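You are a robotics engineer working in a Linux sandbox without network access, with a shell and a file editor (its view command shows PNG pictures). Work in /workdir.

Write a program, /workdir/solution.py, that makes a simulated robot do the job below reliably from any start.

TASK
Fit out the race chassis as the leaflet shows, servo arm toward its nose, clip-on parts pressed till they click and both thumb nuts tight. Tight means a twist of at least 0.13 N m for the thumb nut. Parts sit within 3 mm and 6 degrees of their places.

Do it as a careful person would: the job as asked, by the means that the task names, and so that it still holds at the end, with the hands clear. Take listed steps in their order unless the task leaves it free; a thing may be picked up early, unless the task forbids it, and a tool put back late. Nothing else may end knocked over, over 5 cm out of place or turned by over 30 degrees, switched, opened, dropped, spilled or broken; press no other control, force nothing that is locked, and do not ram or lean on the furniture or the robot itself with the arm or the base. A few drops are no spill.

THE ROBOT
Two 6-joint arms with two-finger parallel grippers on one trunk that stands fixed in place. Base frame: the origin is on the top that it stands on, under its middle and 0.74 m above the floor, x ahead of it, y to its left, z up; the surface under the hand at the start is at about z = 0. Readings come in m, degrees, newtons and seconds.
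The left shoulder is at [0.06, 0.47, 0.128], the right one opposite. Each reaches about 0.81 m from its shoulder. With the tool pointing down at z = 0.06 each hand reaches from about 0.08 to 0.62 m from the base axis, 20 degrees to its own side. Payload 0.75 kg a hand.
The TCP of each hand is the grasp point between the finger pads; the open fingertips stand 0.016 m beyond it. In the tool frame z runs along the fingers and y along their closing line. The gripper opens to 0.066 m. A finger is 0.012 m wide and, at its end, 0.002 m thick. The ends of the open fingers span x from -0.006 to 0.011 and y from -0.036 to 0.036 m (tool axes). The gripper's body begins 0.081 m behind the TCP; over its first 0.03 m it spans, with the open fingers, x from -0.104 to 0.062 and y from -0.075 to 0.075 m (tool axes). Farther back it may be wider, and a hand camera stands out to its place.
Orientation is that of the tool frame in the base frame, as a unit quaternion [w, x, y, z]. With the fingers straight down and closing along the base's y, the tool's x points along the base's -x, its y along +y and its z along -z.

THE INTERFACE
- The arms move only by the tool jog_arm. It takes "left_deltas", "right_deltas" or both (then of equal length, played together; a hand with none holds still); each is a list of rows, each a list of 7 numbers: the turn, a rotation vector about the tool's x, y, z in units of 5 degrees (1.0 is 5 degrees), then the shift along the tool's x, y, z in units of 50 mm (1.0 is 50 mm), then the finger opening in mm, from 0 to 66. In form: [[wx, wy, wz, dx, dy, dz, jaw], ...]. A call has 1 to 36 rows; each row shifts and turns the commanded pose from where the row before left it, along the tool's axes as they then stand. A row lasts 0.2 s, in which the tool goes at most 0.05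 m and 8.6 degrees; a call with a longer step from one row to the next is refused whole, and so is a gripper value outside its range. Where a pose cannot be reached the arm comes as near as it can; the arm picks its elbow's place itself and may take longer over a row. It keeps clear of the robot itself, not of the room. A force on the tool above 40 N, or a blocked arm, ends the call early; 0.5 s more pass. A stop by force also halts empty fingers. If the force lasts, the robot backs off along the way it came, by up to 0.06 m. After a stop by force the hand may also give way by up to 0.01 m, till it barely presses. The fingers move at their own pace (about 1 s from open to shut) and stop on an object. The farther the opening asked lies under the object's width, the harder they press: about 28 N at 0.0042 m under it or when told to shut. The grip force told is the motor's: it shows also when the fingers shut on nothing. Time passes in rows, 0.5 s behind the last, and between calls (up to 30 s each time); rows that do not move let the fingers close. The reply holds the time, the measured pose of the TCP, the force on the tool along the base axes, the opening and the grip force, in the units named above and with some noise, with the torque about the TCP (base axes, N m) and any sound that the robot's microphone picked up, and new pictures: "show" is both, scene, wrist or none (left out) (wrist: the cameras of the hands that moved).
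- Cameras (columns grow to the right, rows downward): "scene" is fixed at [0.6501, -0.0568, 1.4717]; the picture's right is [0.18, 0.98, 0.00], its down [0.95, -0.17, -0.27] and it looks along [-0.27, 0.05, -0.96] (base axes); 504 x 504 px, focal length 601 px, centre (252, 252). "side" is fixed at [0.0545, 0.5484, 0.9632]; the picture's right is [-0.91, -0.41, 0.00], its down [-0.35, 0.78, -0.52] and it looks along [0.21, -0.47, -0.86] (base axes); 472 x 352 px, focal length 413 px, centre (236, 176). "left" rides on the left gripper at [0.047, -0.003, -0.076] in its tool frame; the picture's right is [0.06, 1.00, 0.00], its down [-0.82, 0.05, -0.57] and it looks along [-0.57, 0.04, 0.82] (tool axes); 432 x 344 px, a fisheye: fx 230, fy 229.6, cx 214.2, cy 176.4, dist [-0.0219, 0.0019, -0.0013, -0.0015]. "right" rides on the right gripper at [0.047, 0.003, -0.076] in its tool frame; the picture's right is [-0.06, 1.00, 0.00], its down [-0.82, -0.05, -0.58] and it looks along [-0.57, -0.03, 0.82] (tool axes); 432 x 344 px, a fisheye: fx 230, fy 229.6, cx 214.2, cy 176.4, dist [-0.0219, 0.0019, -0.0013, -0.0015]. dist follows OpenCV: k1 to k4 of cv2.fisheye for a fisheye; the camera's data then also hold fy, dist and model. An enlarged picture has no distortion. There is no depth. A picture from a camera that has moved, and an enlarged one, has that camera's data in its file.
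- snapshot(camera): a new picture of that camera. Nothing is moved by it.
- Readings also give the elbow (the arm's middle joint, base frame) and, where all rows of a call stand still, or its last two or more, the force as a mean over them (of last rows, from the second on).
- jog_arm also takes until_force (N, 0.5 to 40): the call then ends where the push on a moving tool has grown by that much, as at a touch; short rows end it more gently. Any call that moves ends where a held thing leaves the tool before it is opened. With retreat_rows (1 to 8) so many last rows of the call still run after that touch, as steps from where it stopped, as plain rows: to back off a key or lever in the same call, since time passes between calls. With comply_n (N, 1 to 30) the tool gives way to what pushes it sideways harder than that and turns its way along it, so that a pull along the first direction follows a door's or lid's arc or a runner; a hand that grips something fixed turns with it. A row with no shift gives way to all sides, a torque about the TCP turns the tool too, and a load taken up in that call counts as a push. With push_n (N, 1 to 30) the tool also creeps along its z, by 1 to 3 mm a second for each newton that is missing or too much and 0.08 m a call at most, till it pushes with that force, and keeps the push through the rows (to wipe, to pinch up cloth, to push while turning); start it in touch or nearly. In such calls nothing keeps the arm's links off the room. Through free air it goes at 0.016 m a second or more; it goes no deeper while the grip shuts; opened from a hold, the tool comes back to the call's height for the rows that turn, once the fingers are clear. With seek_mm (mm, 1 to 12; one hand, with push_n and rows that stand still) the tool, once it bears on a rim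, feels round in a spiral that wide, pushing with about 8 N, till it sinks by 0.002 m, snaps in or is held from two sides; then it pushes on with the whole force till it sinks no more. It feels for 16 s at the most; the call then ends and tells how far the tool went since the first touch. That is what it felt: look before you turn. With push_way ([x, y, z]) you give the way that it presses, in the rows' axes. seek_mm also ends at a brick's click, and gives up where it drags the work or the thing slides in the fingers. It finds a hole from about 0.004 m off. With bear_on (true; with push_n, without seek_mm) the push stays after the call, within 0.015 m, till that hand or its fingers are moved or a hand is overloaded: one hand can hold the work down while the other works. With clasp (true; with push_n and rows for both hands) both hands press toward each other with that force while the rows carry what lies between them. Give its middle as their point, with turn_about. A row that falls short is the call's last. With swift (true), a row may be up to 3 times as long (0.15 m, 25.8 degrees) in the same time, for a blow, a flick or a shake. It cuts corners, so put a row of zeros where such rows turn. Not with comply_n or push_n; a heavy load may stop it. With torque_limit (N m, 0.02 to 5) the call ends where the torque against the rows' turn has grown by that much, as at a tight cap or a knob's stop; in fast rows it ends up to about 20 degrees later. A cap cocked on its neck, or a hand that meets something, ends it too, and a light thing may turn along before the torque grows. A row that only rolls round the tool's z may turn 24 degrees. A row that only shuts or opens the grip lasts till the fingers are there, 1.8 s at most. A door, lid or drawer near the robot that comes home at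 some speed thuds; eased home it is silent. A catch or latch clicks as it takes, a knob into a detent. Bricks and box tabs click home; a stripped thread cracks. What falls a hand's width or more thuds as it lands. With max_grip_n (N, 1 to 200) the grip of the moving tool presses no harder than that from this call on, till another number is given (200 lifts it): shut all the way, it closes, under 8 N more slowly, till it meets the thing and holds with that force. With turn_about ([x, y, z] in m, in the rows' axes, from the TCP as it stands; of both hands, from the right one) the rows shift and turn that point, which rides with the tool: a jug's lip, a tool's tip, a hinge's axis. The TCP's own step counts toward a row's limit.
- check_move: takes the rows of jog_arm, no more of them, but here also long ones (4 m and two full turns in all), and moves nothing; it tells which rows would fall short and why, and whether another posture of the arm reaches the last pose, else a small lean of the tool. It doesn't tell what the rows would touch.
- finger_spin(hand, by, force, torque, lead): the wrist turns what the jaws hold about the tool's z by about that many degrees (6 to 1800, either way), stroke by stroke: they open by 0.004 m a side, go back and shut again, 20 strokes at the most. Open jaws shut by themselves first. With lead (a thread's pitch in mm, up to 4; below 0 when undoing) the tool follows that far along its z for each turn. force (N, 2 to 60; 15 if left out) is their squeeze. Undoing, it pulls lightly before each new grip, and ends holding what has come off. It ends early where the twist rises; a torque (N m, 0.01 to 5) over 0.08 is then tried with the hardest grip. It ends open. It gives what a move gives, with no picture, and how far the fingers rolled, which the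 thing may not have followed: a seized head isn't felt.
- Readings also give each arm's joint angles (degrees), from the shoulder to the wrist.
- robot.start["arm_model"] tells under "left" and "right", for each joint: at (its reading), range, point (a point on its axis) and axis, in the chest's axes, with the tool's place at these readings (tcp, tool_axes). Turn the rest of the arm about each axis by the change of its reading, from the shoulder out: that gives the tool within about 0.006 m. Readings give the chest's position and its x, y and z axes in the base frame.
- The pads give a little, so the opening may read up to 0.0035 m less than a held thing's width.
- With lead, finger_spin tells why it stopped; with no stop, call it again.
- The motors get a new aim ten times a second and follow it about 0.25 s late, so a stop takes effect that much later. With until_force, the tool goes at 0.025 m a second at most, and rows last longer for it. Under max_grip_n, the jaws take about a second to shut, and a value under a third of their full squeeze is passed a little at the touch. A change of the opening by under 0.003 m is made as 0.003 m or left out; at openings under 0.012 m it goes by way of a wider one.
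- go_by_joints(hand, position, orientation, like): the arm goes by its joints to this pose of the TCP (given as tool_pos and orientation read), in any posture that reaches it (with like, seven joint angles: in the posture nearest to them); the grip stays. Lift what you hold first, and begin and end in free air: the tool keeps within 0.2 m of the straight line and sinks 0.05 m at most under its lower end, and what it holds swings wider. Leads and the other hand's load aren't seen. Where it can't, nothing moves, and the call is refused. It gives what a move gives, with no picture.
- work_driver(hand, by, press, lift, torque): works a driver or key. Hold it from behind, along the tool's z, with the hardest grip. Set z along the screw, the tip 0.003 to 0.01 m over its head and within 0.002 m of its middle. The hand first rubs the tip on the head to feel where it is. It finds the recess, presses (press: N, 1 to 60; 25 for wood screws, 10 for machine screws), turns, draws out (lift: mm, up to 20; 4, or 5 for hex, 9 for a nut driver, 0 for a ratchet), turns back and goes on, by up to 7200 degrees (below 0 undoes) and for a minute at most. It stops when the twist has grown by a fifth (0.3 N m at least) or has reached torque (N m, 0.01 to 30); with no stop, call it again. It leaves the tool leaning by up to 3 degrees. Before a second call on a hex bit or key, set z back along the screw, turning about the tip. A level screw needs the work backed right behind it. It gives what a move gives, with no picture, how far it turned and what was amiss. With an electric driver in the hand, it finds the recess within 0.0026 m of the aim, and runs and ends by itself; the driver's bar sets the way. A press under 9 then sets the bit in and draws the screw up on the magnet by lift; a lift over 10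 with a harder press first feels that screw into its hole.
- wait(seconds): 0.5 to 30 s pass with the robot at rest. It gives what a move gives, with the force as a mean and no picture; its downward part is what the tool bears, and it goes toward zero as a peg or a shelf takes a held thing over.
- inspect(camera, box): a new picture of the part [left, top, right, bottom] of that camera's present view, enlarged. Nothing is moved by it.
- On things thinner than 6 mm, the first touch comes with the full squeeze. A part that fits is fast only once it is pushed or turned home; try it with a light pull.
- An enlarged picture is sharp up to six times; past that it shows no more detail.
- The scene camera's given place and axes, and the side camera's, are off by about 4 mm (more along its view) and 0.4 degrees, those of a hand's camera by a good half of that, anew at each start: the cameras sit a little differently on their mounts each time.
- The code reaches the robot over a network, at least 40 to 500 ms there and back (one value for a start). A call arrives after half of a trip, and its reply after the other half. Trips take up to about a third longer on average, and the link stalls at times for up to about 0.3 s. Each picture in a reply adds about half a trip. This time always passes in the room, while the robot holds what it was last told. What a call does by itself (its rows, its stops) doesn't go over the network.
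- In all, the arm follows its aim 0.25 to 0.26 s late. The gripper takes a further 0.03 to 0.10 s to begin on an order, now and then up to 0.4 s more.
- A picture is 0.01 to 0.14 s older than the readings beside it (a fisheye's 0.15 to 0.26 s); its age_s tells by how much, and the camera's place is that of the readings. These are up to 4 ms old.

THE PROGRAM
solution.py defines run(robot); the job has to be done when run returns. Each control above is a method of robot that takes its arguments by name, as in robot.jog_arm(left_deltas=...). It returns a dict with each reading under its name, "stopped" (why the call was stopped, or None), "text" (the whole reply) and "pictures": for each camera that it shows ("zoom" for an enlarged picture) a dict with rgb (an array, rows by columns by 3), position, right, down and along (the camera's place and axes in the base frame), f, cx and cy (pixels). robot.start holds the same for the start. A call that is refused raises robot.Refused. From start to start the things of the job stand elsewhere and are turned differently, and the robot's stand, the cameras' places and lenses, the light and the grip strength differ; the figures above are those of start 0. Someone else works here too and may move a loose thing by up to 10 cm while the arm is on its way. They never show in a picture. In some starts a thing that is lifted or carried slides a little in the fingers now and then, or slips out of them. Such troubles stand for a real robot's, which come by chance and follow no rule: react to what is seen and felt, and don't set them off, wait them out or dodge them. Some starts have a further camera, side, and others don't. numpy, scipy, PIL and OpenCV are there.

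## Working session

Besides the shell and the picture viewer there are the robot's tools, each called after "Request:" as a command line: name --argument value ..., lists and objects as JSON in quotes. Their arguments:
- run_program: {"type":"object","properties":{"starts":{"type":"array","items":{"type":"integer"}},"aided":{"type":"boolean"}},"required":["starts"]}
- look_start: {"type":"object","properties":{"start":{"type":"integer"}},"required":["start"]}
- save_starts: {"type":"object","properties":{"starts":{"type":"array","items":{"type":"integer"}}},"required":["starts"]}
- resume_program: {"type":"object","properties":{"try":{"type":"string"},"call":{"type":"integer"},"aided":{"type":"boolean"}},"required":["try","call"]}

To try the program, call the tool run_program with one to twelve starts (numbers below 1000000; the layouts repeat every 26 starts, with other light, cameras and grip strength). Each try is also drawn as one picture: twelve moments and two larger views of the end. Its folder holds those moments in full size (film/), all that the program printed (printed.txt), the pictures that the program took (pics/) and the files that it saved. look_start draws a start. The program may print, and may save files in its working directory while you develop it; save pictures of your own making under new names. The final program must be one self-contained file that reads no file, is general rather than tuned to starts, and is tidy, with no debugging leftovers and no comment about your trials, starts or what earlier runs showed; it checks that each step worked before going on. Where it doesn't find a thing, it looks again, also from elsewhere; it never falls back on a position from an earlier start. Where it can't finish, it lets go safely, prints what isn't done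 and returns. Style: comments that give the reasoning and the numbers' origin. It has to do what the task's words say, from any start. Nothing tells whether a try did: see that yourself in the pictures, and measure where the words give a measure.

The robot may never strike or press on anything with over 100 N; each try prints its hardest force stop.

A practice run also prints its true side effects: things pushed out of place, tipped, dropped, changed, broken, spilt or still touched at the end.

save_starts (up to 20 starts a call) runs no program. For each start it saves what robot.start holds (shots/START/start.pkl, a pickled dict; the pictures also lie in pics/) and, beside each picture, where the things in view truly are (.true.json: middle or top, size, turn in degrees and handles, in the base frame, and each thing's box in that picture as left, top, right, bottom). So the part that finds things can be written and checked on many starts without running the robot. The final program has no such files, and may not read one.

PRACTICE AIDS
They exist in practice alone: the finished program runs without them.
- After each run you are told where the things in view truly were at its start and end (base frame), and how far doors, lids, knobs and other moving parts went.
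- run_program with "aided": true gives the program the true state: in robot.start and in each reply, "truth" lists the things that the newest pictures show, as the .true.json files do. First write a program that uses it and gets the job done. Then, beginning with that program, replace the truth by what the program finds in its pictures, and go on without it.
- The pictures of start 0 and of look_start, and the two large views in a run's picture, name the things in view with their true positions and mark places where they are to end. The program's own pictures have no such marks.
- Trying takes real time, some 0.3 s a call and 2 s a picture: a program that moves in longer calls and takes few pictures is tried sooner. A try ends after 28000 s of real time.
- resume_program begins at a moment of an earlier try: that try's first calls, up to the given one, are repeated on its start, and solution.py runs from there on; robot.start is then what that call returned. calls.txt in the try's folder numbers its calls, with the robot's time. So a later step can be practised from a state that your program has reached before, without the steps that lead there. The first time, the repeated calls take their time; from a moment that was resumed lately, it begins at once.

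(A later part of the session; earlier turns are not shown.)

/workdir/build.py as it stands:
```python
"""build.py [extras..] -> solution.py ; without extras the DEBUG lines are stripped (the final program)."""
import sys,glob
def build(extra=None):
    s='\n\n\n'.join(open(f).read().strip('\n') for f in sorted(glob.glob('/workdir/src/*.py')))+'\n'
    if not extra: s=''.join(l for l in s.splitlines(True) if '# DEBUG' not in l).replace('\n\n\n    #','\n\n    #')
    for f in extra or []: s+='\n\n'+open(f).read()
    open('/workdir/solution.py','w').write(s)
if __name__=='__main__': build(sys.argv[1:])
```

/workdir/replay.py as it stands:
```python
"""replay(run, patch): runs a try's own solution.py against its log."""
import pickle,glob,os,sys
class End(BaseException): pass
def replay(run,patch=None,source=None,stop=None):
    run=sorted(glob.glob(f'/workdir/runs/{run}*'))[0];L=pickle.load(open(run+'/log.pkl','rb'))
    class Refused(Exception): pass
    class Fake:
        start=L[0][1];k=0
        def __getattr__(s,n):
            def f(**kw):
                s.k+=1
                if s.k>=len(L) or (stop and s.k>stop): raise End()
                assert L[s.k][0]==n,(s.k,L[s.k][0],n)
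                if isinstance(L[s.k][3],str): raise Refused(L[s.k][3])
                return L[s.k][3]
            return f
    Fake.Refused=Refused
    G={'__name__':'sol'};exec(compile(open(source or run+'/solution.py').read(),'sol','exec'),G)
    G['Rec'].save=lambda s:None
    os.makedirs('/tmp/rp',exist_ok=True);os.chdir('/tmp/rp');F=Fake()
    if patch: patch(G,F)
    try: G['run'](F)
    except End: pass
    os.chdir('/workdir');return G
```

View /workdir/runs/056_start148/film.png

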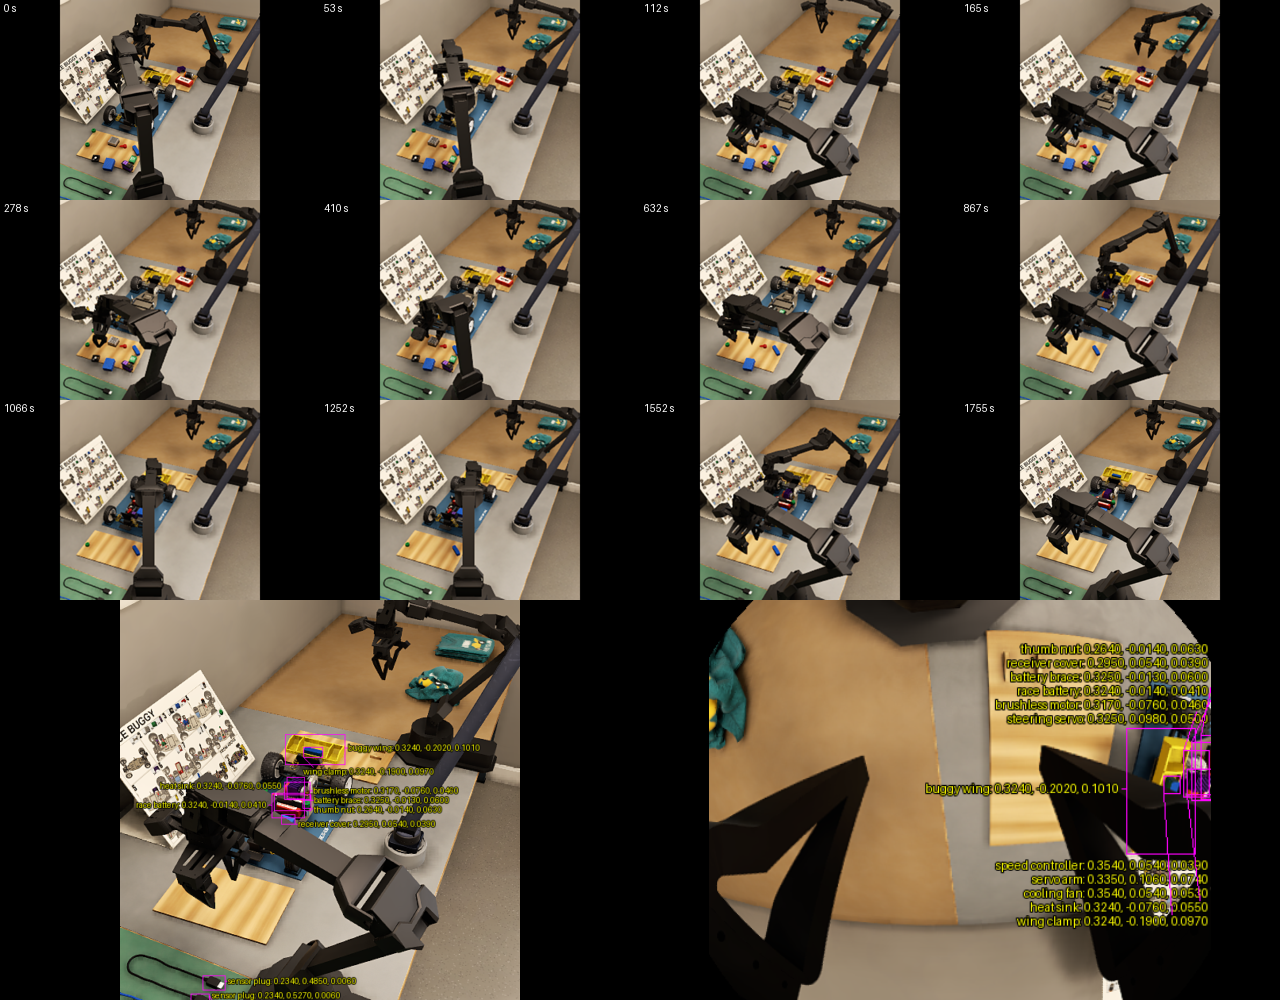

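```bash
cd /workdir && ls runs/056_start145 && ls runs/056_start145/pics | wc -l && wc -l src/*.py && cat src/k_job.py
```

```text
calls.txt
film
film.png
pics
printed.txt
solution.py
544
    89 src/a_geometry.py
   167 src/b_shapes.py
   188 src/c_models.py
   255 src/d_vision.py
   159 src/e_spotting.py
   339 src/f_arm.py
    47 src/g_calibration.py
   175 src/h_parts.py
   182 src/i_planning.py
   382 src/j_bench.py
   559 src/k_job.py
  2542 total
# ----------------------------------------------------------------------------
# The job
# ----------------------------------------------------------------------------

# The wrist turns from -STROKE to STROKE with a nut, which is one call; the fingers pass the
# nut at this opening.
STROKE, NUT_OPENING = 145.0, 27.0
# A nut is tight from 0.13 N m on, and the pads slip on it at about 0.2 N m. The studs are M5.
TWIST, PITCH = 0.15, 0.8
# The pads' friction holds a push of this share of the squeeze.
HOLDING = 0.56
# A firm squeeze would shoot a part away if a frail grip lost it.
FRAIL_SQUEEZE = 8
# Where a part catches, further tries go this far aside (tool axes); the camera judges x worst.
ASIDES = [(0, 0), (0.9, 0), (-0.9, 0), (0, 1), (0, -1), (1.7, 0), (-1.7, 0)]


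class Load:
    """A part between the fingers, and its pose T in the tool's frame."""

    def __init__(self, arm, part, T, width, frail):
        self.arm, self.part, self.width, self.frail = arm, part, width, frail
        self.T = self.expected = T

    @property
    def is_held(self):
        return self.arm.width > max(self.width - 7, 0.6)

    def thing(self):
        return self.part.shape, self.arm.tool @ self.T

    def fit_to(self, picture, others):
        """Fits the part to a picture whose camera is posed in the tool's frame.

        One picture tells the distance badly, so the pose that is expected from the pick counts
        for much, unless the part has clearly slid along the pads or turned between them.
        """
        shape = self.part.shape
        best = steady = fit(shape, self.expected, [picture], 12, (1.2, 2, 1.5, 0.6, 0.7, 0.6), others)
        poses = [nudge(self.T, np.r_[0, pitch, 0, 0, 0, 0], PAD) @ turn(Z * spin)
                 for pitch in steps(24, min(8, 130 / shape.radius)) for spin in self.part.spins]
        found = search(shape, poses, grid(steps(10, 1), [0], steps(13, 1)), [picture], 0.6, others, keep=3)
        for T in [self.T] + [T for _, T in found]:
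            slid = fit(shape, T, [picture], 12, (1.2, 5, 1.2, 3, 0.7, 3), others)
            if slid.support > max(steady.support + 0.04, best.support):
                best, self.expected = slid, slid.T
        self.T = best.T
        return best


def misfit(part, T, seat):
    """How far a part is off its seat: sideways and upward (mm), and its turn (degrees)."""
    error = gap(inv(seat) @ T, pose(), part.shape.middle)
    # Any turn about its own axis is right for what is round.
    counts = {'nut': (1, 1, 0), 'motor': (0, 1, 1)}.get(part.name, 1)
    return length(error[3:5]), error[5], length(error[:3] * counts)


def has_entered(part, T, seat):
    """Whether a part is past what it could catch on, so that a push would take it home."""
    sideways, upward, turned = misfit(part, T, seat)
    # Beside its stud, a nut would be 11 mm off at least.
    return (sideways < (9 if part.name == 'nut' else 4) and turned < 8
            and -5 < upward - part.rest < 0.6 * (part.entry - part.rest))


class Job(Bench):
    """The handling of the parts; load is what a hand holds, and doubts what may not be right."""

    def __init__(self, robot):
        super().__init__(robot)
        self.load, self.doubts, self.troubles = None, [], (Trouble, Stopped, robot.Refused)

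    # Planning

    def route_of(self, part):
        """Parts are laid aside where both hands reach the table: midway between the pole's foot
        (55 mm in radius) and the jig's near edge (132 mm from the chassis' middle).
        """
        x, others = (self.chassis[0, 3] - 132 + 55) / 2, self.objects(part)[1:] + self.boards
        spots = [(x, 0), (x + 10, 100), (x + 10, -100), (x + 25, 200), (x + 25, -200)]
        free = [spot for spot in spots if all(
            shape.distance(apply(inv(T), [(*spot, 6)]))[0] > part.shape.radius + 8 for shape, T in others)]
        return Route(self.arms, part, self.obstacles(part), self.chassis, free or spots)

    def plan(self, route, failed):
        """The next move of a part; failed: the grasps that have gone wrong."""
        part = route.part
        # Heights are seen to 2 mm only, but the part shows where the ground under it is.
        ground = clearance(apply(part.T, part.shape.corners), [(TABLE, pose())] + self.boards)
        source = Station(part, part.T, self.obstacles(part, ground if abs(ground) < 4 else 0))
        # Grasps within 20 degrees of a failed one are shunned too.
        turns = part.grasps[:, :3, :3]
        dislikes = sum(3.0 * (np.linalg.norm(turns - turns[k], axis=(1, 2)) < 0.5) for k in failed)
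        move = route.first_move(source, dislikes)
        if move.arm is None:
            raise Trouble('there is no way to take it')
        self.note('plan', part.name, move.arm.name, 'stage %.0f' % tilt_of(move.target.T) if move.target.seat is None else 'seat', move.cost, 'pad', apply(part.grasps[move.grasp], PAD), 'w', part.widths[move.grasp], 'ground', ground, 'tilts', 180 - tilt_of(move.source.tools[move.grasp]), 180 - tilt_of(move.target.tools[move.grasp]))  # DEBUG
        return move

    # Taking

    def check_place(self, arm, part):
        """Looks once more from just before the grasp, where the camera errs as the fingers do."""
        shape, point = part.shape, apply(part.T, part.shape.middle)
        picture = arm.zoom(point, 2 * shape.radius + 30)
        others = self.near(point, part) + [fingers_of(arm)]
        found = search(shape, [part.T], grid(steps(7, 0.7), steps(7, 0.7), [0]), [picture], 0.6, others)
        seen = max((fit(shape, T, [picture], 12, (1.5, 1.5, 1.5, 2, 2, 0.8), others)
                    for T in [part.T, found[0][1]]), key=lambda f: f.support)
        self.note('hover', seen.support, gap(seen.T, part.T, shape.middle))  # DEBUG
        self.show([picture], shape, seen.T)  # DEBUG
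        if seen.support < 0.85 * part.clear:
            raise Trouble("it isn't where it was")
        part.is_at(seen.T)

    def look_in_hand(self):
        load = self.load
        arm, part = load.arm, load.part
        if not load.is_held:
            raise Trouble('it has slipped out')
        point = apply(arm.tool @ load.T, part.shape.middle)
        picture = arm.zoom(point, 2 * part.shape.radius + 22)
        picture.frame = arm.mount
        others = [(shape, inv(arm.tool) @ T) for shape, T in self.near(point, part) + [fingers_of(arm)]]
        before, expected = load.T, load.expected  # DEBUG
        seen = load.fit_to(picture, others)
        self.note('in hand', seen.support, gap(seen.T, before, part.shape.middle), 'SLID' if load.expected is not expected else '', round(arm.width, 1))  # DEBUG
        self.show([picture], part.shape, seen.T, others)  # DEBUG
        self.keep('hand', part.name, before, expected, picture, arm.width, seen.T)  # DEBUG
        if seen.support < 0.7 * part.clear:
            raise Trouble("it isn't seen between the fingers")

    def way_out(self):
        """How far the load has to be drawn aside from under something, before it can go up."""
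        load = self.load
        points = np.r_[apply(load.T, load.part.shape.point[::3]), hand_points(load.width)]
        points, things = apply(load.arm.tool, points), self.objects(load.part)
        least = min(clearance(points, things), 0) - 1

        def is_free(start, end):
            way = np.linspace(start, end, math.ceil(length(end - start) / 2.5) + 1)
            return all(clearance(points + step, things) > least for step in way)

        for distance in range(0, 91, 15):
            for heading in HEADINGS[:1 + 11 * (distance > 0)]:
                aside = heading[:3, 0] * distance + 4 * Z
                if is_free(4 * Z, aside) and is_free(aside, aside + 100 * Z):
                    # The margin makes up for the 1 mm that was allowed for.
                    return heading[:3, 0] * (distance + 6) * (distance > 0)
        return np.zeros(3)

    def pick(self, part, move):
        """Takes a part as planned, lifts it, and looks how it lies in the hand."""
        arm, grasp, width = self.use(move.arm), part.grasps[move.grasp], part.widths[move.grasp]
        _, hover_jaw, jaw = move.source.known[arm, move.grasp]
        arm.travel(arm.raised(part.T @ grasp @ shift(z=-BACK_OFF), 0), hover_jaw)
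        self.check_place(arm, part)
        tool = part.T @ grasp
        # The aim is put right while the fingertips are still 3 mm short of the part.
        depth = apply(inv(tool) @ part.T, part.shape.corners)[:, 2].min() - TIP[2]
        over = tool @ shift(z=max(depth - 3, -20))
        arm.glide(over, pace=8, jaw=jaw)
        arm.settle(over, within=1)
        arm.glide(tool @ shift(z=-1), pace=4, free=False)
        arm.settle(tool, tries=3)
        self.note('at grasp', gap(arm.tool, tool, TIP))  # DEBUG
        if length(gap(arm.tool, tool, TIP)[3:]) > 3.5:
            raise Trouble("the fingers don't get round it")
        frail = part.frail[move.grasp]
        if frail:
            ground = apply(part.T, part.shape.corners)[:, 2].min()
            room = apply(tool, hand_points(arm.jaw))[:, 2].min() - ground
            arm.press(shift(z=-room - 0.5) @ tool, 1.5, TIP)
            self.note('grounded', room, gap(arm.tool, tool, TIP))  # DEBUG
        arm.ease()
        reached = arm.tool
        arm.set_jaw(0, FRAIL_SQUEEZE if frail else 200)
        self.note('width', arm.width, width, arm.reply[arm.name + '_grip_force'])  # DEBUG
        # The pads give by up to 3.5 mm.
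        if not max(width - 4.5, 0.6) < arm.width < width + 4:
            raise Trouble('the fingers missed it')
        # The pads square the part up; only its place along them and its lean stay as they were.
        off = gap(inv(reached) @ part.T, inv(grasp), apply(grasp, PAD))
        self.load = Load(arm, part, nudge(inv(grasp), off * (0, 1, 0, 1, 0, 1), PAD), width, frail)
        part.T = None
        aside = self.way_out()
        if aside.any():
            self.note('way out', aside)  # DEBUG
            arm.lift(4)
            arm.glide(shift(*aside) @ arm.tool, pace=4, free=False)
        arm.lift(30)
        self.look_in_hand()

    # Leaving

    def carrying_height(self, T):
        """A frail grip may well lose its load, so that goes as low as the things round it allow."""
        load = self.load
        points = np.r_[apply(load.T, load.part.shape.corners), hand_points(load.width)]
        for height in (45, 75, 110) if load.frail else ():
            if all(clearance(apply(load.arm.place(q), points), self.obstacles(load.part)) > 8
                   for q in load.arm.sweep(T, height)):
                return height
        return TRAVEL_HEIGHT

    def carry(self, route, target):
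        """Takes the load to just above a station; to another one, if it slides too far for that."""
        load = self.load
        for _ in range(4):
            target, before = route.destination(load, target), load.T
            height = 15 if target.seat is None else load.part.entry + 10
            tool = load.arm.raised(shift(z=height) @ target.T @ inv(load.T), 0)
            load.arm.travel(tool, height=self.carrying_height(tool))
            self.look_in_hand()
            if load.part.shape.apart(load.T, before) < 2.5 or route.destination(load, target) is target:
                break
        return target

    def let_go(self, play):
        load, self.load = self.load, None
        load.part.T, load.part.seen_by = load.arm.tool @ load.T, set()
        load.arm.ease(bearing=True)
        load.arm.set_jaw(load.width + play)
        load.arm.lift(30)

    def set_down(self, station):
        load, T = self.load, station.T
        arm, held = load.arm, load.T
        arm.glide(shift(z=5) @ T @ inv(held), pace=4)
        arm.settle(shift(z=4) @ T @ inv(held), held[:3, 3], within=1.5, tries=2)
        arm.press(shift(z=-1) @ T @ inv(held), 0.5 if load.frail else 3, held[:3, 3])
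        self.note('set down', gap(arm.tool @ held, T))  # DEBUG
        self.let_go(14)
        load.part.T = station.rests

    @property
    def clicked(self):
        """A clip snaps as it takes, and pops if it is pulled off again."""
        return self.sounds[-1:] == ['snap']

    def look_past_load(self, seat):
        """Looks at a seat that the load would hide, with the hand moved aside by up to 50 mm."""
        load = self.load
        arm, part = load.arm, load.part
        over = shift(z=part.entry + 12) @ self.chassis @ seat @ inv(load.T)
        points = apply(self.chassis, [p for p in self.frame.point if length(p - seat[:3, 3]) < 35])

        def hidden(tool):
            eye, things = apply(tool, arm.mount[:3, 3]), [(part.shape, tool @ load.T), fingers_of(arm, tool)]
            covered = [shape.hides(apply(inv(T), eye), apply(inv(T), points), 3) for shape, T in things]
            return np.any(covered, 0).sum() + 0.1 * length(gap(tool, over)[3:])

        tools = [shift(x, y) @ over for x, y in grid(steps(50, 12.5), steps(50, 12.5))]
        arm.glide(over, pace=6, free=False)
        arm.glide(min((T for T in tools if arm.solve(T) is not None), key=hidden, default=over), pace=6)
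        self.look_at_chassis(arm, part, [load.thing()])
        arm.glide(over, pace=6)

    def look_under_load(self):
        load = self.load
        if not load.part.hides_seat:
            self.look_at_chassis(load.arm, load.part, [load.thing()])

    def hover(self, seat, aside):
        """Brings the load to just above its seat, judging both afresh as it comes down."""
        load = self.load
        arm, part = load.arm, load.part
        if part.hides_seat:
            self.look_past_load(seat)
        for height in (part.entry + 5, part.entry + 1.5):
            if height < part.entry + 2:
                self.look_in_hand()
            self.look_under_load()
            tool = self.chassis @ seat @ shift(z=height) @ inv(load.T) @ shift(*aside)
            arm.glide(tool, pace=3)
            arm.settle(tool, load.T[:3, 3])
            self.note('over seat', gap(arm.tool @ load.T, self.chassis @ seat))  # DEBUG

    def insert(self, seat):
        """Lowers the load onto its seat and presses it in; lifts it and tries anew if it catches."""
        load = self.load
        arm, part = load.arm, load.part
        for aside in ASIDES:
            if not self.clicked:
                self.hover(seat, aside)
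            tool = self.chassis @ seat @ shift(z=part.rest) @ inv(load.T) @ shift(*aside)
            for force in part.forces:
                # Going on where the part slides in the fingers would only set them on its host.
                if force < HOLDING * arm.squeeze and arm.tool[2, 3] > tool[2, 3] - 1.5:
                    arm.press(tool, force, load.T[:3, 3])
                    self.note('pressed', force, gap(arm.tool @ load.T, self.chassis @ seat), np.array(arm.reply[arm.name + '_contact_force']), self.sounds)  # DEBUG
                if self.clicked:
                    return
            arm.ease(bearing=True)
            self.look_in_hand()
            self.look_under_load()
            self.note('seated', *misfit(part, arm.tool @ load.T, self.chassis @ seat))  # DEBUG
            if self.clicked or has_entered(part, arm.tool @ load.T, self.chassis @ seat):
                return
            arm.lift(part.entry + 8 - misfit(part, arm.tool @ load.T, self.chassis @ seat)[1])
            self.look_in_hand()
        raise Trouble("it doesn't go onto its seat")

    def upright_arm(self, point):
        """The arm that reaches a point with the least lean."""
        return self.use(max(self.arms, key=lambda arm: tilt_of(arm.standing(point, 0))
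                            + 0.5 * (arm is self.active)))

    def press_home(self, part, seat):
        """Presses a clip from above with shut fingers, harder than a grip can.

        The part tilts till it lies flush with the fingertips, and jams from 7 degrees on;
        so the tool stands as upright as it can, and pushes along its own axis.
        """
        rise = part.entry + 4
        top = apply(self.chassis @ seat, (0, 0, part.shape.corners[:, 2].max()))
        arm = self.upright_arm(top + rise * Z)
        arm.travel(arm.standing(top + (rise + 10) * Z, 0), OPEN)
        self.look_at_chassis(arm, part)
        top = apply(self.chassis @ seat, (0, 0, part.shape.corners[:, 2].max()))
        over = arm.standing(top + rise * Z, 0)
        arm.set_jaw(0)
        arm.glide(over, pace=4)
        arm.settle(over, within=0.6)
        arm.press(shift(z=-rise) @ over, 2, TIP)
        touching, joints = arm.aim, arm.joints
        for force in (10, 17, 22, 26):
            if not self.clicked:
                arm.play([touching + arm.yield_to(joints, over[:3, 2] * force, TIP)], hold=1)
                self.note('top press', arm.name, force, gap(arm.tool, shift(z=-rise) @ over, TIP), np.array(arm.reply[arm.name + '_contact_force']), self.sounds)  # DEBUG
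        arm.ease()
        arm.lift(30)
        arm.set_jaw(40)

    def sits(self, part, seat, proud=0.0, askew=5.0):
        """Whether a part that was let go sits as it should; in doubt it is seen from more sides.

        Part and chassis are seen from the same posture, so that the arm's errors drop out.
        proud, askew: how far it may stand above its seat (mm), and be turned (degrees).
        The limits lie a little inside the task's 3 mm and 6 degrees.
        """
        def is_right(T):
            sideways, upward, turned = misfit(part, T, self.chassis @ seat)
            self.note('sits', sideways, upward, turned)  # DEBUG
            return math.hypot(sideways, upward - np.clip(upward, 0, proud)) < 2.5 and turned < askew

        arm, shape, part.T = self.active, part.shape, self.chassis @ seat
        point = apply(part.T, shape.middle)
        for heading in (None, -45, 45):
            if heading is None or self.face(arm, point, 150 + shape.radius, 32, heading):
                self.look_at_chassis(arm, part)
                picture = arm.zoom(point, 2 * shape.radius + 24)
                others = self.near(point, part) + [fingers_of(arm)]
                poses = [self.chassis @ seat @ turn(Z * spin) for spin in part.spins]
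                seen = max((fit(shape, T, [picture], 12, (2, 2, 2, 1.5, 1.5, 1.2), others) for T in poses),
                           key=lambda f: f.support)
                self.note('on seat', seen.support)  # DEBUG
                self.show([picture], shape, seen.T, others)  # DEBUG
                if seen.support > part.clear + 0.05 and is_right(seen.T):
                    return True
        if not self.look_on_seat(arm, part):
            raise Trouble("it isn't seen on its seat")
        return is_right(part.T)

    # The nuts

    def look_at_nut(self, arm, part):
        """The nut's pose on its stud; it is upright there, at any height and spin."""
        shape, stud = part.shape, self.chassis @ part.seats[0]
        picture, others = arm.zoom(apply(stud, (0, 0, 8)), 48), [fingers_of(arm)]
        shifts = grid(steps(8, 0.7), steps(8, 0.7), np.arange(-1, 8, 1.4))
        # Ribs that are matched to their neighbours fit fairly well too, so each spin gets its own fit.
        found = [search(shape, [stud @ turn(Z * spin)], shifts, [picture], 0.35, others)[0][1]
                 for spin in part.spins]
        seen = max((fit(shape, T, [picture], reach, (0.3, 0.3, 5, 2, 2, 3), others)
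                    for T in found for reach in (8, 4)), key=lambda f: f.support)
        self.note('nut', seen.support, gap(seen.T, stud))  # DEBUG
        self.show([picture], part.shape, seen.T, others)  # DEBUG
        self.keep('nut', stud, picture, arm.tool, arm.width)  # DEBUG
        if seen.support < part.clear:
            part.T, part.seat = self.place_of(part), None
            raise Trouble("it isn't on its stud")
        # The strokes make the chassis creep, and the nut shows by how much.
        self.chassis = shift(*gap(seen.T, stud)[3:5]) @ self.chassis
        return seen.T

    def grip_nut(self, arm, part):
        """Grips the nut, and returns how high it still stands above its seat.

        The grip is centred anew for each stroke, or it would drag the chassis along.
        """
        nut = self.look_at_nut(arm, part)
        height = misfit(part, nut, self.chassis @ part.seat)[1]
        tool = arm.standing(apply(nut, (0, 0, 4.5)), -STROKE)
        if arm.tool[2, 3] > tool[2, 3] + 8:
            arm.settle(shift(z=11) @ tool, within=1)
            arm.glide(tool, pace=4, free=False)
        arm.settle(tool, tries=4)
        arm.ease()
        arm.set_jaw(0)
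        if abs(arm.width - 18) > 3:
            raise Trouble('the fingers missed it')
        if height > part.rest - PITCH:
            # The thread takes a nut only under a light push.
            arm.press(arm.tool, 1.5, TIP)
        # The joints creep to their aim while the wrist turns, and must not lift the chassis by
        # the nut. So the aim has no lead for friction, and bears down with 3 N to cover its error.
        arm.set_aim(arm.idle_aim() + arm.yield_to(arm.joints, -3 * Z, TIP))
        return height

    def stroke(self, arm):
        """Turns the nut till its twist stops the wrist; returns after how many degrees, if it did."""
        start, stopped_at = arm.tool, None
        try:
            arm.roll(STROKE, torque_limit=TWIST)
        except Stopped as stop:
            if 'torque' not in str(stop):
                raise
            stopped_at = arm.joints[5] * arm.side + STROKE
        self.note('stroke', stopped_at, gap(arm.tool, start, TIP)[3:], arm.width, arm.reply[arm.name + '_ft_torque'][2])  # DEBUG
        if length(gap(arm.tool, start, TIP)[3:5]) > 3.5 and stopped_at is None:
            raise Trouble('the fingers rolled off it')
        arm.ease()
        arm.set_jaw(NUT_OPENING)
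        arm.roll(-STROKE)
        return stopped_at

    def tighten(self, part):
        """Runs a nut down: six turns of 0.8 mm take eight strokes.

        It is tight once it is seen to be down (to 3 mm, as one picture can tell), and the
        twist has stopped two strokes on end, the second within the wrist's own give of 35 degrees.
        """
        stud = apply(self.chassis, part.seat[:3, 3])
        arm = self.upright_arm(stud + 10 * Z)
        arm.travel(arm.standing(stud + 30 * Z, -STROKE), NUT_OPENING)
        self.look_at_chassis(arm, part)
        stops = []
        for _ in range(18):
            height = self.grip_nut(arm, part)
            stopped_at = self.stroke(arm)
            stops = [] if stopped_at is None else stops + [stopped_at]
            if len(stops) > 1 and stopped_at < 35 and height < 3:
                return arm.lift(20)
        # The thread hasn't taken it, so it counts as a loose part again.
        part.T, part.seat = self.place_of(part), None
        raise Trouble("it doesn't get tight")

    # One part after the other

    def make_sure_of(self, part, seat):
        """Finishes with a part that lies on its seat. One that stays loose is taken and put on anew."""
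        if part.clips and not self.clicked:
            # A clip that takes askew stays so, and the press may turn it by another degree or two.
            if not self.sits(part, seat, 0.6 * part.entry, 3.5):
                return
            self.press_home(part, seat)
        sits, silent = part.name == 'nut' or self.sits(part, seat), part.clips and not self.clicked
        part.silent_tries += silent
        if sits and not silent:
            part.seat = seat
        elif sits and part.silent_tries > 2 or self.clicked:
            part.seat = seat
            flaw = 'gave no click' if silent else 'clicked, but looks askew'
            self.doubts.append(f'the {part.name} {flaw}')

    def recover(self, part):
        """Frees the hand: a part that is still held is laid on the table, not dropped."""
        arm, load = self.active, self.load
        if load is not None and load.is_held and not self.clicked:
            with contextlib.suppress(*self.troubles):
                route = self.route_of(part)
                self.set_down(self.carry(route, route.destination(load)))
        if self.load is not None:
            part.T, part.dropped = arm.tool @ load.T, True
        if part.T is not None:
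            part.last_seen = apply(part.T, part.shape.middle)
        self.load = part.T = None
        with contextlib.suppress(*self.troubles):
            arm.ease(bearing=True)
            arm.set_jaw(max(arm.jaw, arm.width + 8))
            arm.lift(30)

    def move_on(self, part, failed):
        """Takes a loose part one leg further; failed collects the grasps that go wrong."""
        if part.T is None:
            self.look_for(part)
            for seat in part.seats:
                if has_entered(part, part.T, self.chassis @ seat):
                    return self.make_sure_of(part, seat)
        route = self.route_of(part)
        move = self.plan(route, failed)
        if move.arm not in part.seen_by:
            seen_by, point = part.seen_by, apply(part.T, part.shape.middle)
            aloft = apply(part.T, part.shape.corners)[:, 2].min() > 8
            if not self.identify(move.arm, point, [part], 12, aloft):
                raise Trouble("it isn't where it was")
            part.seen_by |= seen_by
            return
        self.sounds.clear()
        failed.append(move.grasp)
        self.pick(part, move)
        failed.pop()
        target = self.carry(route, move.target)
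        if target.seat is None:
            return self.set_down(target)
        self.insert(target.seat)
        self.let_go(6)
        self.make_sure_of(part, target.seat)

    def fit_part(self, part):
        """A part that lies upside down takes up to eight rounds; the rest are for troubles."""
        failed = []
        self.sounds.clear()
        self.surveyed = []
        for _ in range(20):
            try:
                self.surveyed = self.surveyed or self.survey()
                if part.seat is None:
                    self.move_on(part, failed)
                if part.seat is not None:
                    if part.name == 'nut':
                        self.tighten(part)
                    return
            except self.troubles as trouble:
                print(f'{part.name}: {trouble}; trying again')
                self.recover(part)
        raise GivenUp(f"the {part.name} won't go on")

    def get_ready(self):
        for _ in range(3):
            try:
                self.calibrate()
                return self.take_stock()
            except self.troubles as trouble:
                print(f'{trouble}; trying again')
        raise GivenUp("the bench can't be made out")

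    def do(self):
        left = list(self.parts)
        try:
            self.get_ready()
            while left:
                self.fit_part(left[0])
                left.pop(0)
        except Exception as reason:
            # Whatever has gone wrong, the hand still lets go and clears away.
            import traceback; traceback.print_exc()  # DEBUG
            self.doubts.append(f"{reason}; not fitted: {', '.join(part.name for part in left)}")
            if self.load is not None:
                self.recover(self.load.part)
        with contextlib.suppress(*self.troubles):
            self.park(self.active)
        print('Not done: ' + '; '.join(self.doubts) if self.doubts else 'The chassis is fitted out.')


def run(robot):
    Job(robot).do()
```

```bash
cd /workdir && grep -n -i "snap\|heard" runs/056_start145/calls.txt | head -20; head -5 runs/056_start145/calls.txt | cut -c1-400; ls runs/056_start148/pics | tail -30; cat rec.py | head -80; cat mkresume.py
```

```text
1 1.6 s go_by_joints
2 8.7 s jog_arm
3 9.5 s go_by_joints
4 13.1 s jog_arm
5 13.2 s inspect
922_zoom.json
922_zoom.png
923_zoom.json
923_zoom.png
928_zoom.json
928_zoom.png
940_zoom.json
940_zoom.png
944_zoom.json
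944_zoom.png
954_zoom.json
954_zoom.png
958_zoom.json
958_zoom.png
962_zoom.json
962_zoom.png
972_zoom.json
972_zoom.png
976_zoom.json
976_zoom.png
977_zoom.json
977_zoom.png
981_zoom.json
981_zoom.png
982_zoom.json
982_zoom.png
992_zoom.json
992_zoom.png
993_zoom.json
993_zoom.png
import pickle,traceback,time
np.set_printoptions(precision=2,suppress=True,linewidth=200)
class Rec:
    def __init__(s,robot): s.r=robot;s.start=robot.start;s.Refused=robot.Refused;s.log=[('start',robot.start)];s.tag='';s.truth={};s.base=0;s.first=robot.start
    def __getattr__(s,n):
        def f(**k):
            try: r=getattr(s.r,n)(**k)
            except s.Refused as e: s.log.append((n,s.tag,k,str(e)));raise
            s.log.append((n,s.tag,k,r));return r
        return f
    def save(s): pickle.dump(s.log,open('log.pkl','wb'));pickle.dump(KEPT,open('kept.pkl','wb'))
def draw(p,shape,T,others,text,k=1.0):
    im=cv2.resize(p.rgb[...,::-1],None,fx=k,fy=k,interpolation=cv2.INTER_CUBIC)
    w=visible_edges(shape,T,p,others) if shape else []
    if len(w):
        e=Edges(shape,T,p,w,2.5);_,wt=e.match(np.zeros(len(w)),0.8);wt=wt/e.share
        for u,g in zip(e.pixel,wt):
            cv2.circle(im,tuple(int(v) for v in np.round(((u+.5)*k-.5)*16)),12,(0,255,0) if g>.5 else (255,0,255),-1,cv2.LINE_AA,4)
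    im=np.ascontiguousarray(im[::-1,::-1]);cv2.putText(im,text,(3,16),0,0.55,(0,0,255),2)
    return im
import builtins
NOTES=open('notes.txt','w',buffering=1)
def print(*a,**k): builtins.print(*a,**k);builtins.print(*a,file=NOTES)
def _note(self,*w): builtins.print(f'[{len(self.R.log)-1}]',*[round(float(x),2) if isinstance(x,float) else x for x in w],file=NOTES)
def _show(self,pictures,shape,T,others=(),tag=''):
    for i,p in enumerate(pictures):
        n=len(self.R.log)-len(pictures)+i
        cv2.imwrite(f'v{n:04d}{tag}.jpg',draw(p,shape,T,others,f'{n}'))
Job.note=_note;Job.show=_show
KEPT=[]
def _plain(x):
    if isinstance(x,Picture): return dict(rgb=x.rgb,f=x.f,cx=x.centre[0]+.5,cy=x.centre[1]+.5,frame=x.frame)
    if isinstance(x,(list,tuple)): return [_plain(v) for v in x]
    return x
def _keep(self,*a): KEPT.append([len(self.R.log)-1]+_plain(a))
Job.keep=_keep
def run(robot):
    R=Rec(robot);J=Job(R);J.R=R;t0=time.process_time()
    try: J.do()
    finally: R.save()
    print('cpu',round(time.process_time()-t0),'calls',len(R.log))
"""mkresume.py RUN CALL [test.py]: solution.py that takes up the Job state of RUN after CALL, and runs test(J) (default: the rest of the job)."""
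import sys,pickle,base64,zlib,io,contextlib,numpy as np,os
from replay import replay
import build
run,call=sys.argv[1],int(sys.argv[2]);cache=f'/workdir/states/{run}_{call}.pkl';os.makedirs('/workdir/states',exist_ok=True)
if not os.path.exists(cache):
    box={}
    def patch(G,F):
        init=G['Job'].__init__
        def new(s,r): init(s,r);box['J']=s;box['start']=r.start
        G['Job'].__init__=new;G['Job'].show=G['Job'].keep=lambda *a,**k:None
    with contextlib.redirect_stdout(io.StringIO()): G=replay(run,patch,stop=call)
    J=box['J'];st={k:v for k,v in box['start'].items() if k!='pictures'}
    st['pictures']={n:{**p,'rgb':np.zeros_like(p['rgb'])} for n,p in box['start']['pictures'].items()}
    S=dict(start=st,chassis=J.chassis,active=J.active.name,boards=[(G['BOARDS'].index(b),T) for b,T in J.boards],
      arms=[{k:getattr(a,k) for k in 'offsets mount trim aim jaw in_step'.split()} for a in J.arms],
      parts=[dict(T=p.T,seat=p.seat,last_seen=p.last_seen,seen_by=[a.name for a in p.seen_by]) for p in J.parts],
      load=J.load and (J.load.arm.name,J.parts.index(J.load.part),J.load.T,J.load.width,J.load.expected))
    pickle.dump(S,open(cache,'wb'))
blob=base64.b64encode(zlib.compress(open(cache,'rb').read())).decode()
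open('/tmp/res.py','w').write(f'STATE={blob!r}\n'+'''
def test(J):
    J.get_ready=lambda:None
    J.do()
def run(robot):
    import base64,zlib
    S=pickle.loads(zlib.decompress(base64.b64decode(STATE)))
    R=Rec(robot);now=robot.start;R.start=S['start'];J=Job(R);J.R=R;t0=time.process_time()
    arms={a.name:a for a in J.arms}
    for a,s in zip(J.arms,S['arms']): a.__dict__.update(s)
    rep=now if 'left_joint angles' in now else R.wait(seconds=0.5)
    for a in J.arms: a.take_in(rep)
    J.chassis,J.active,J.boards=S['chassis'],arms[S['active']],[(BOARDS[k],T) for k,T in S['boards']]
    for p,s in zip(J.parts,S['parts']): p.__dict__.update(s);p.seen_by={arms[n] for n in s['seen_by']}
    if S['load']:
        n,k,T,w,e=S['load'];J.load=Load(arms[n],J.parts[k],T,w,False);J.load.expected=e
    try: test(J)
    finally: R.save()
    print('cpu',round(time.process_time()-t0),'calls',len(R.log))
''')
os.chdir('/workdir');build.build(['rec.py','/tmp/res.py']+sys.argv[3:])
```

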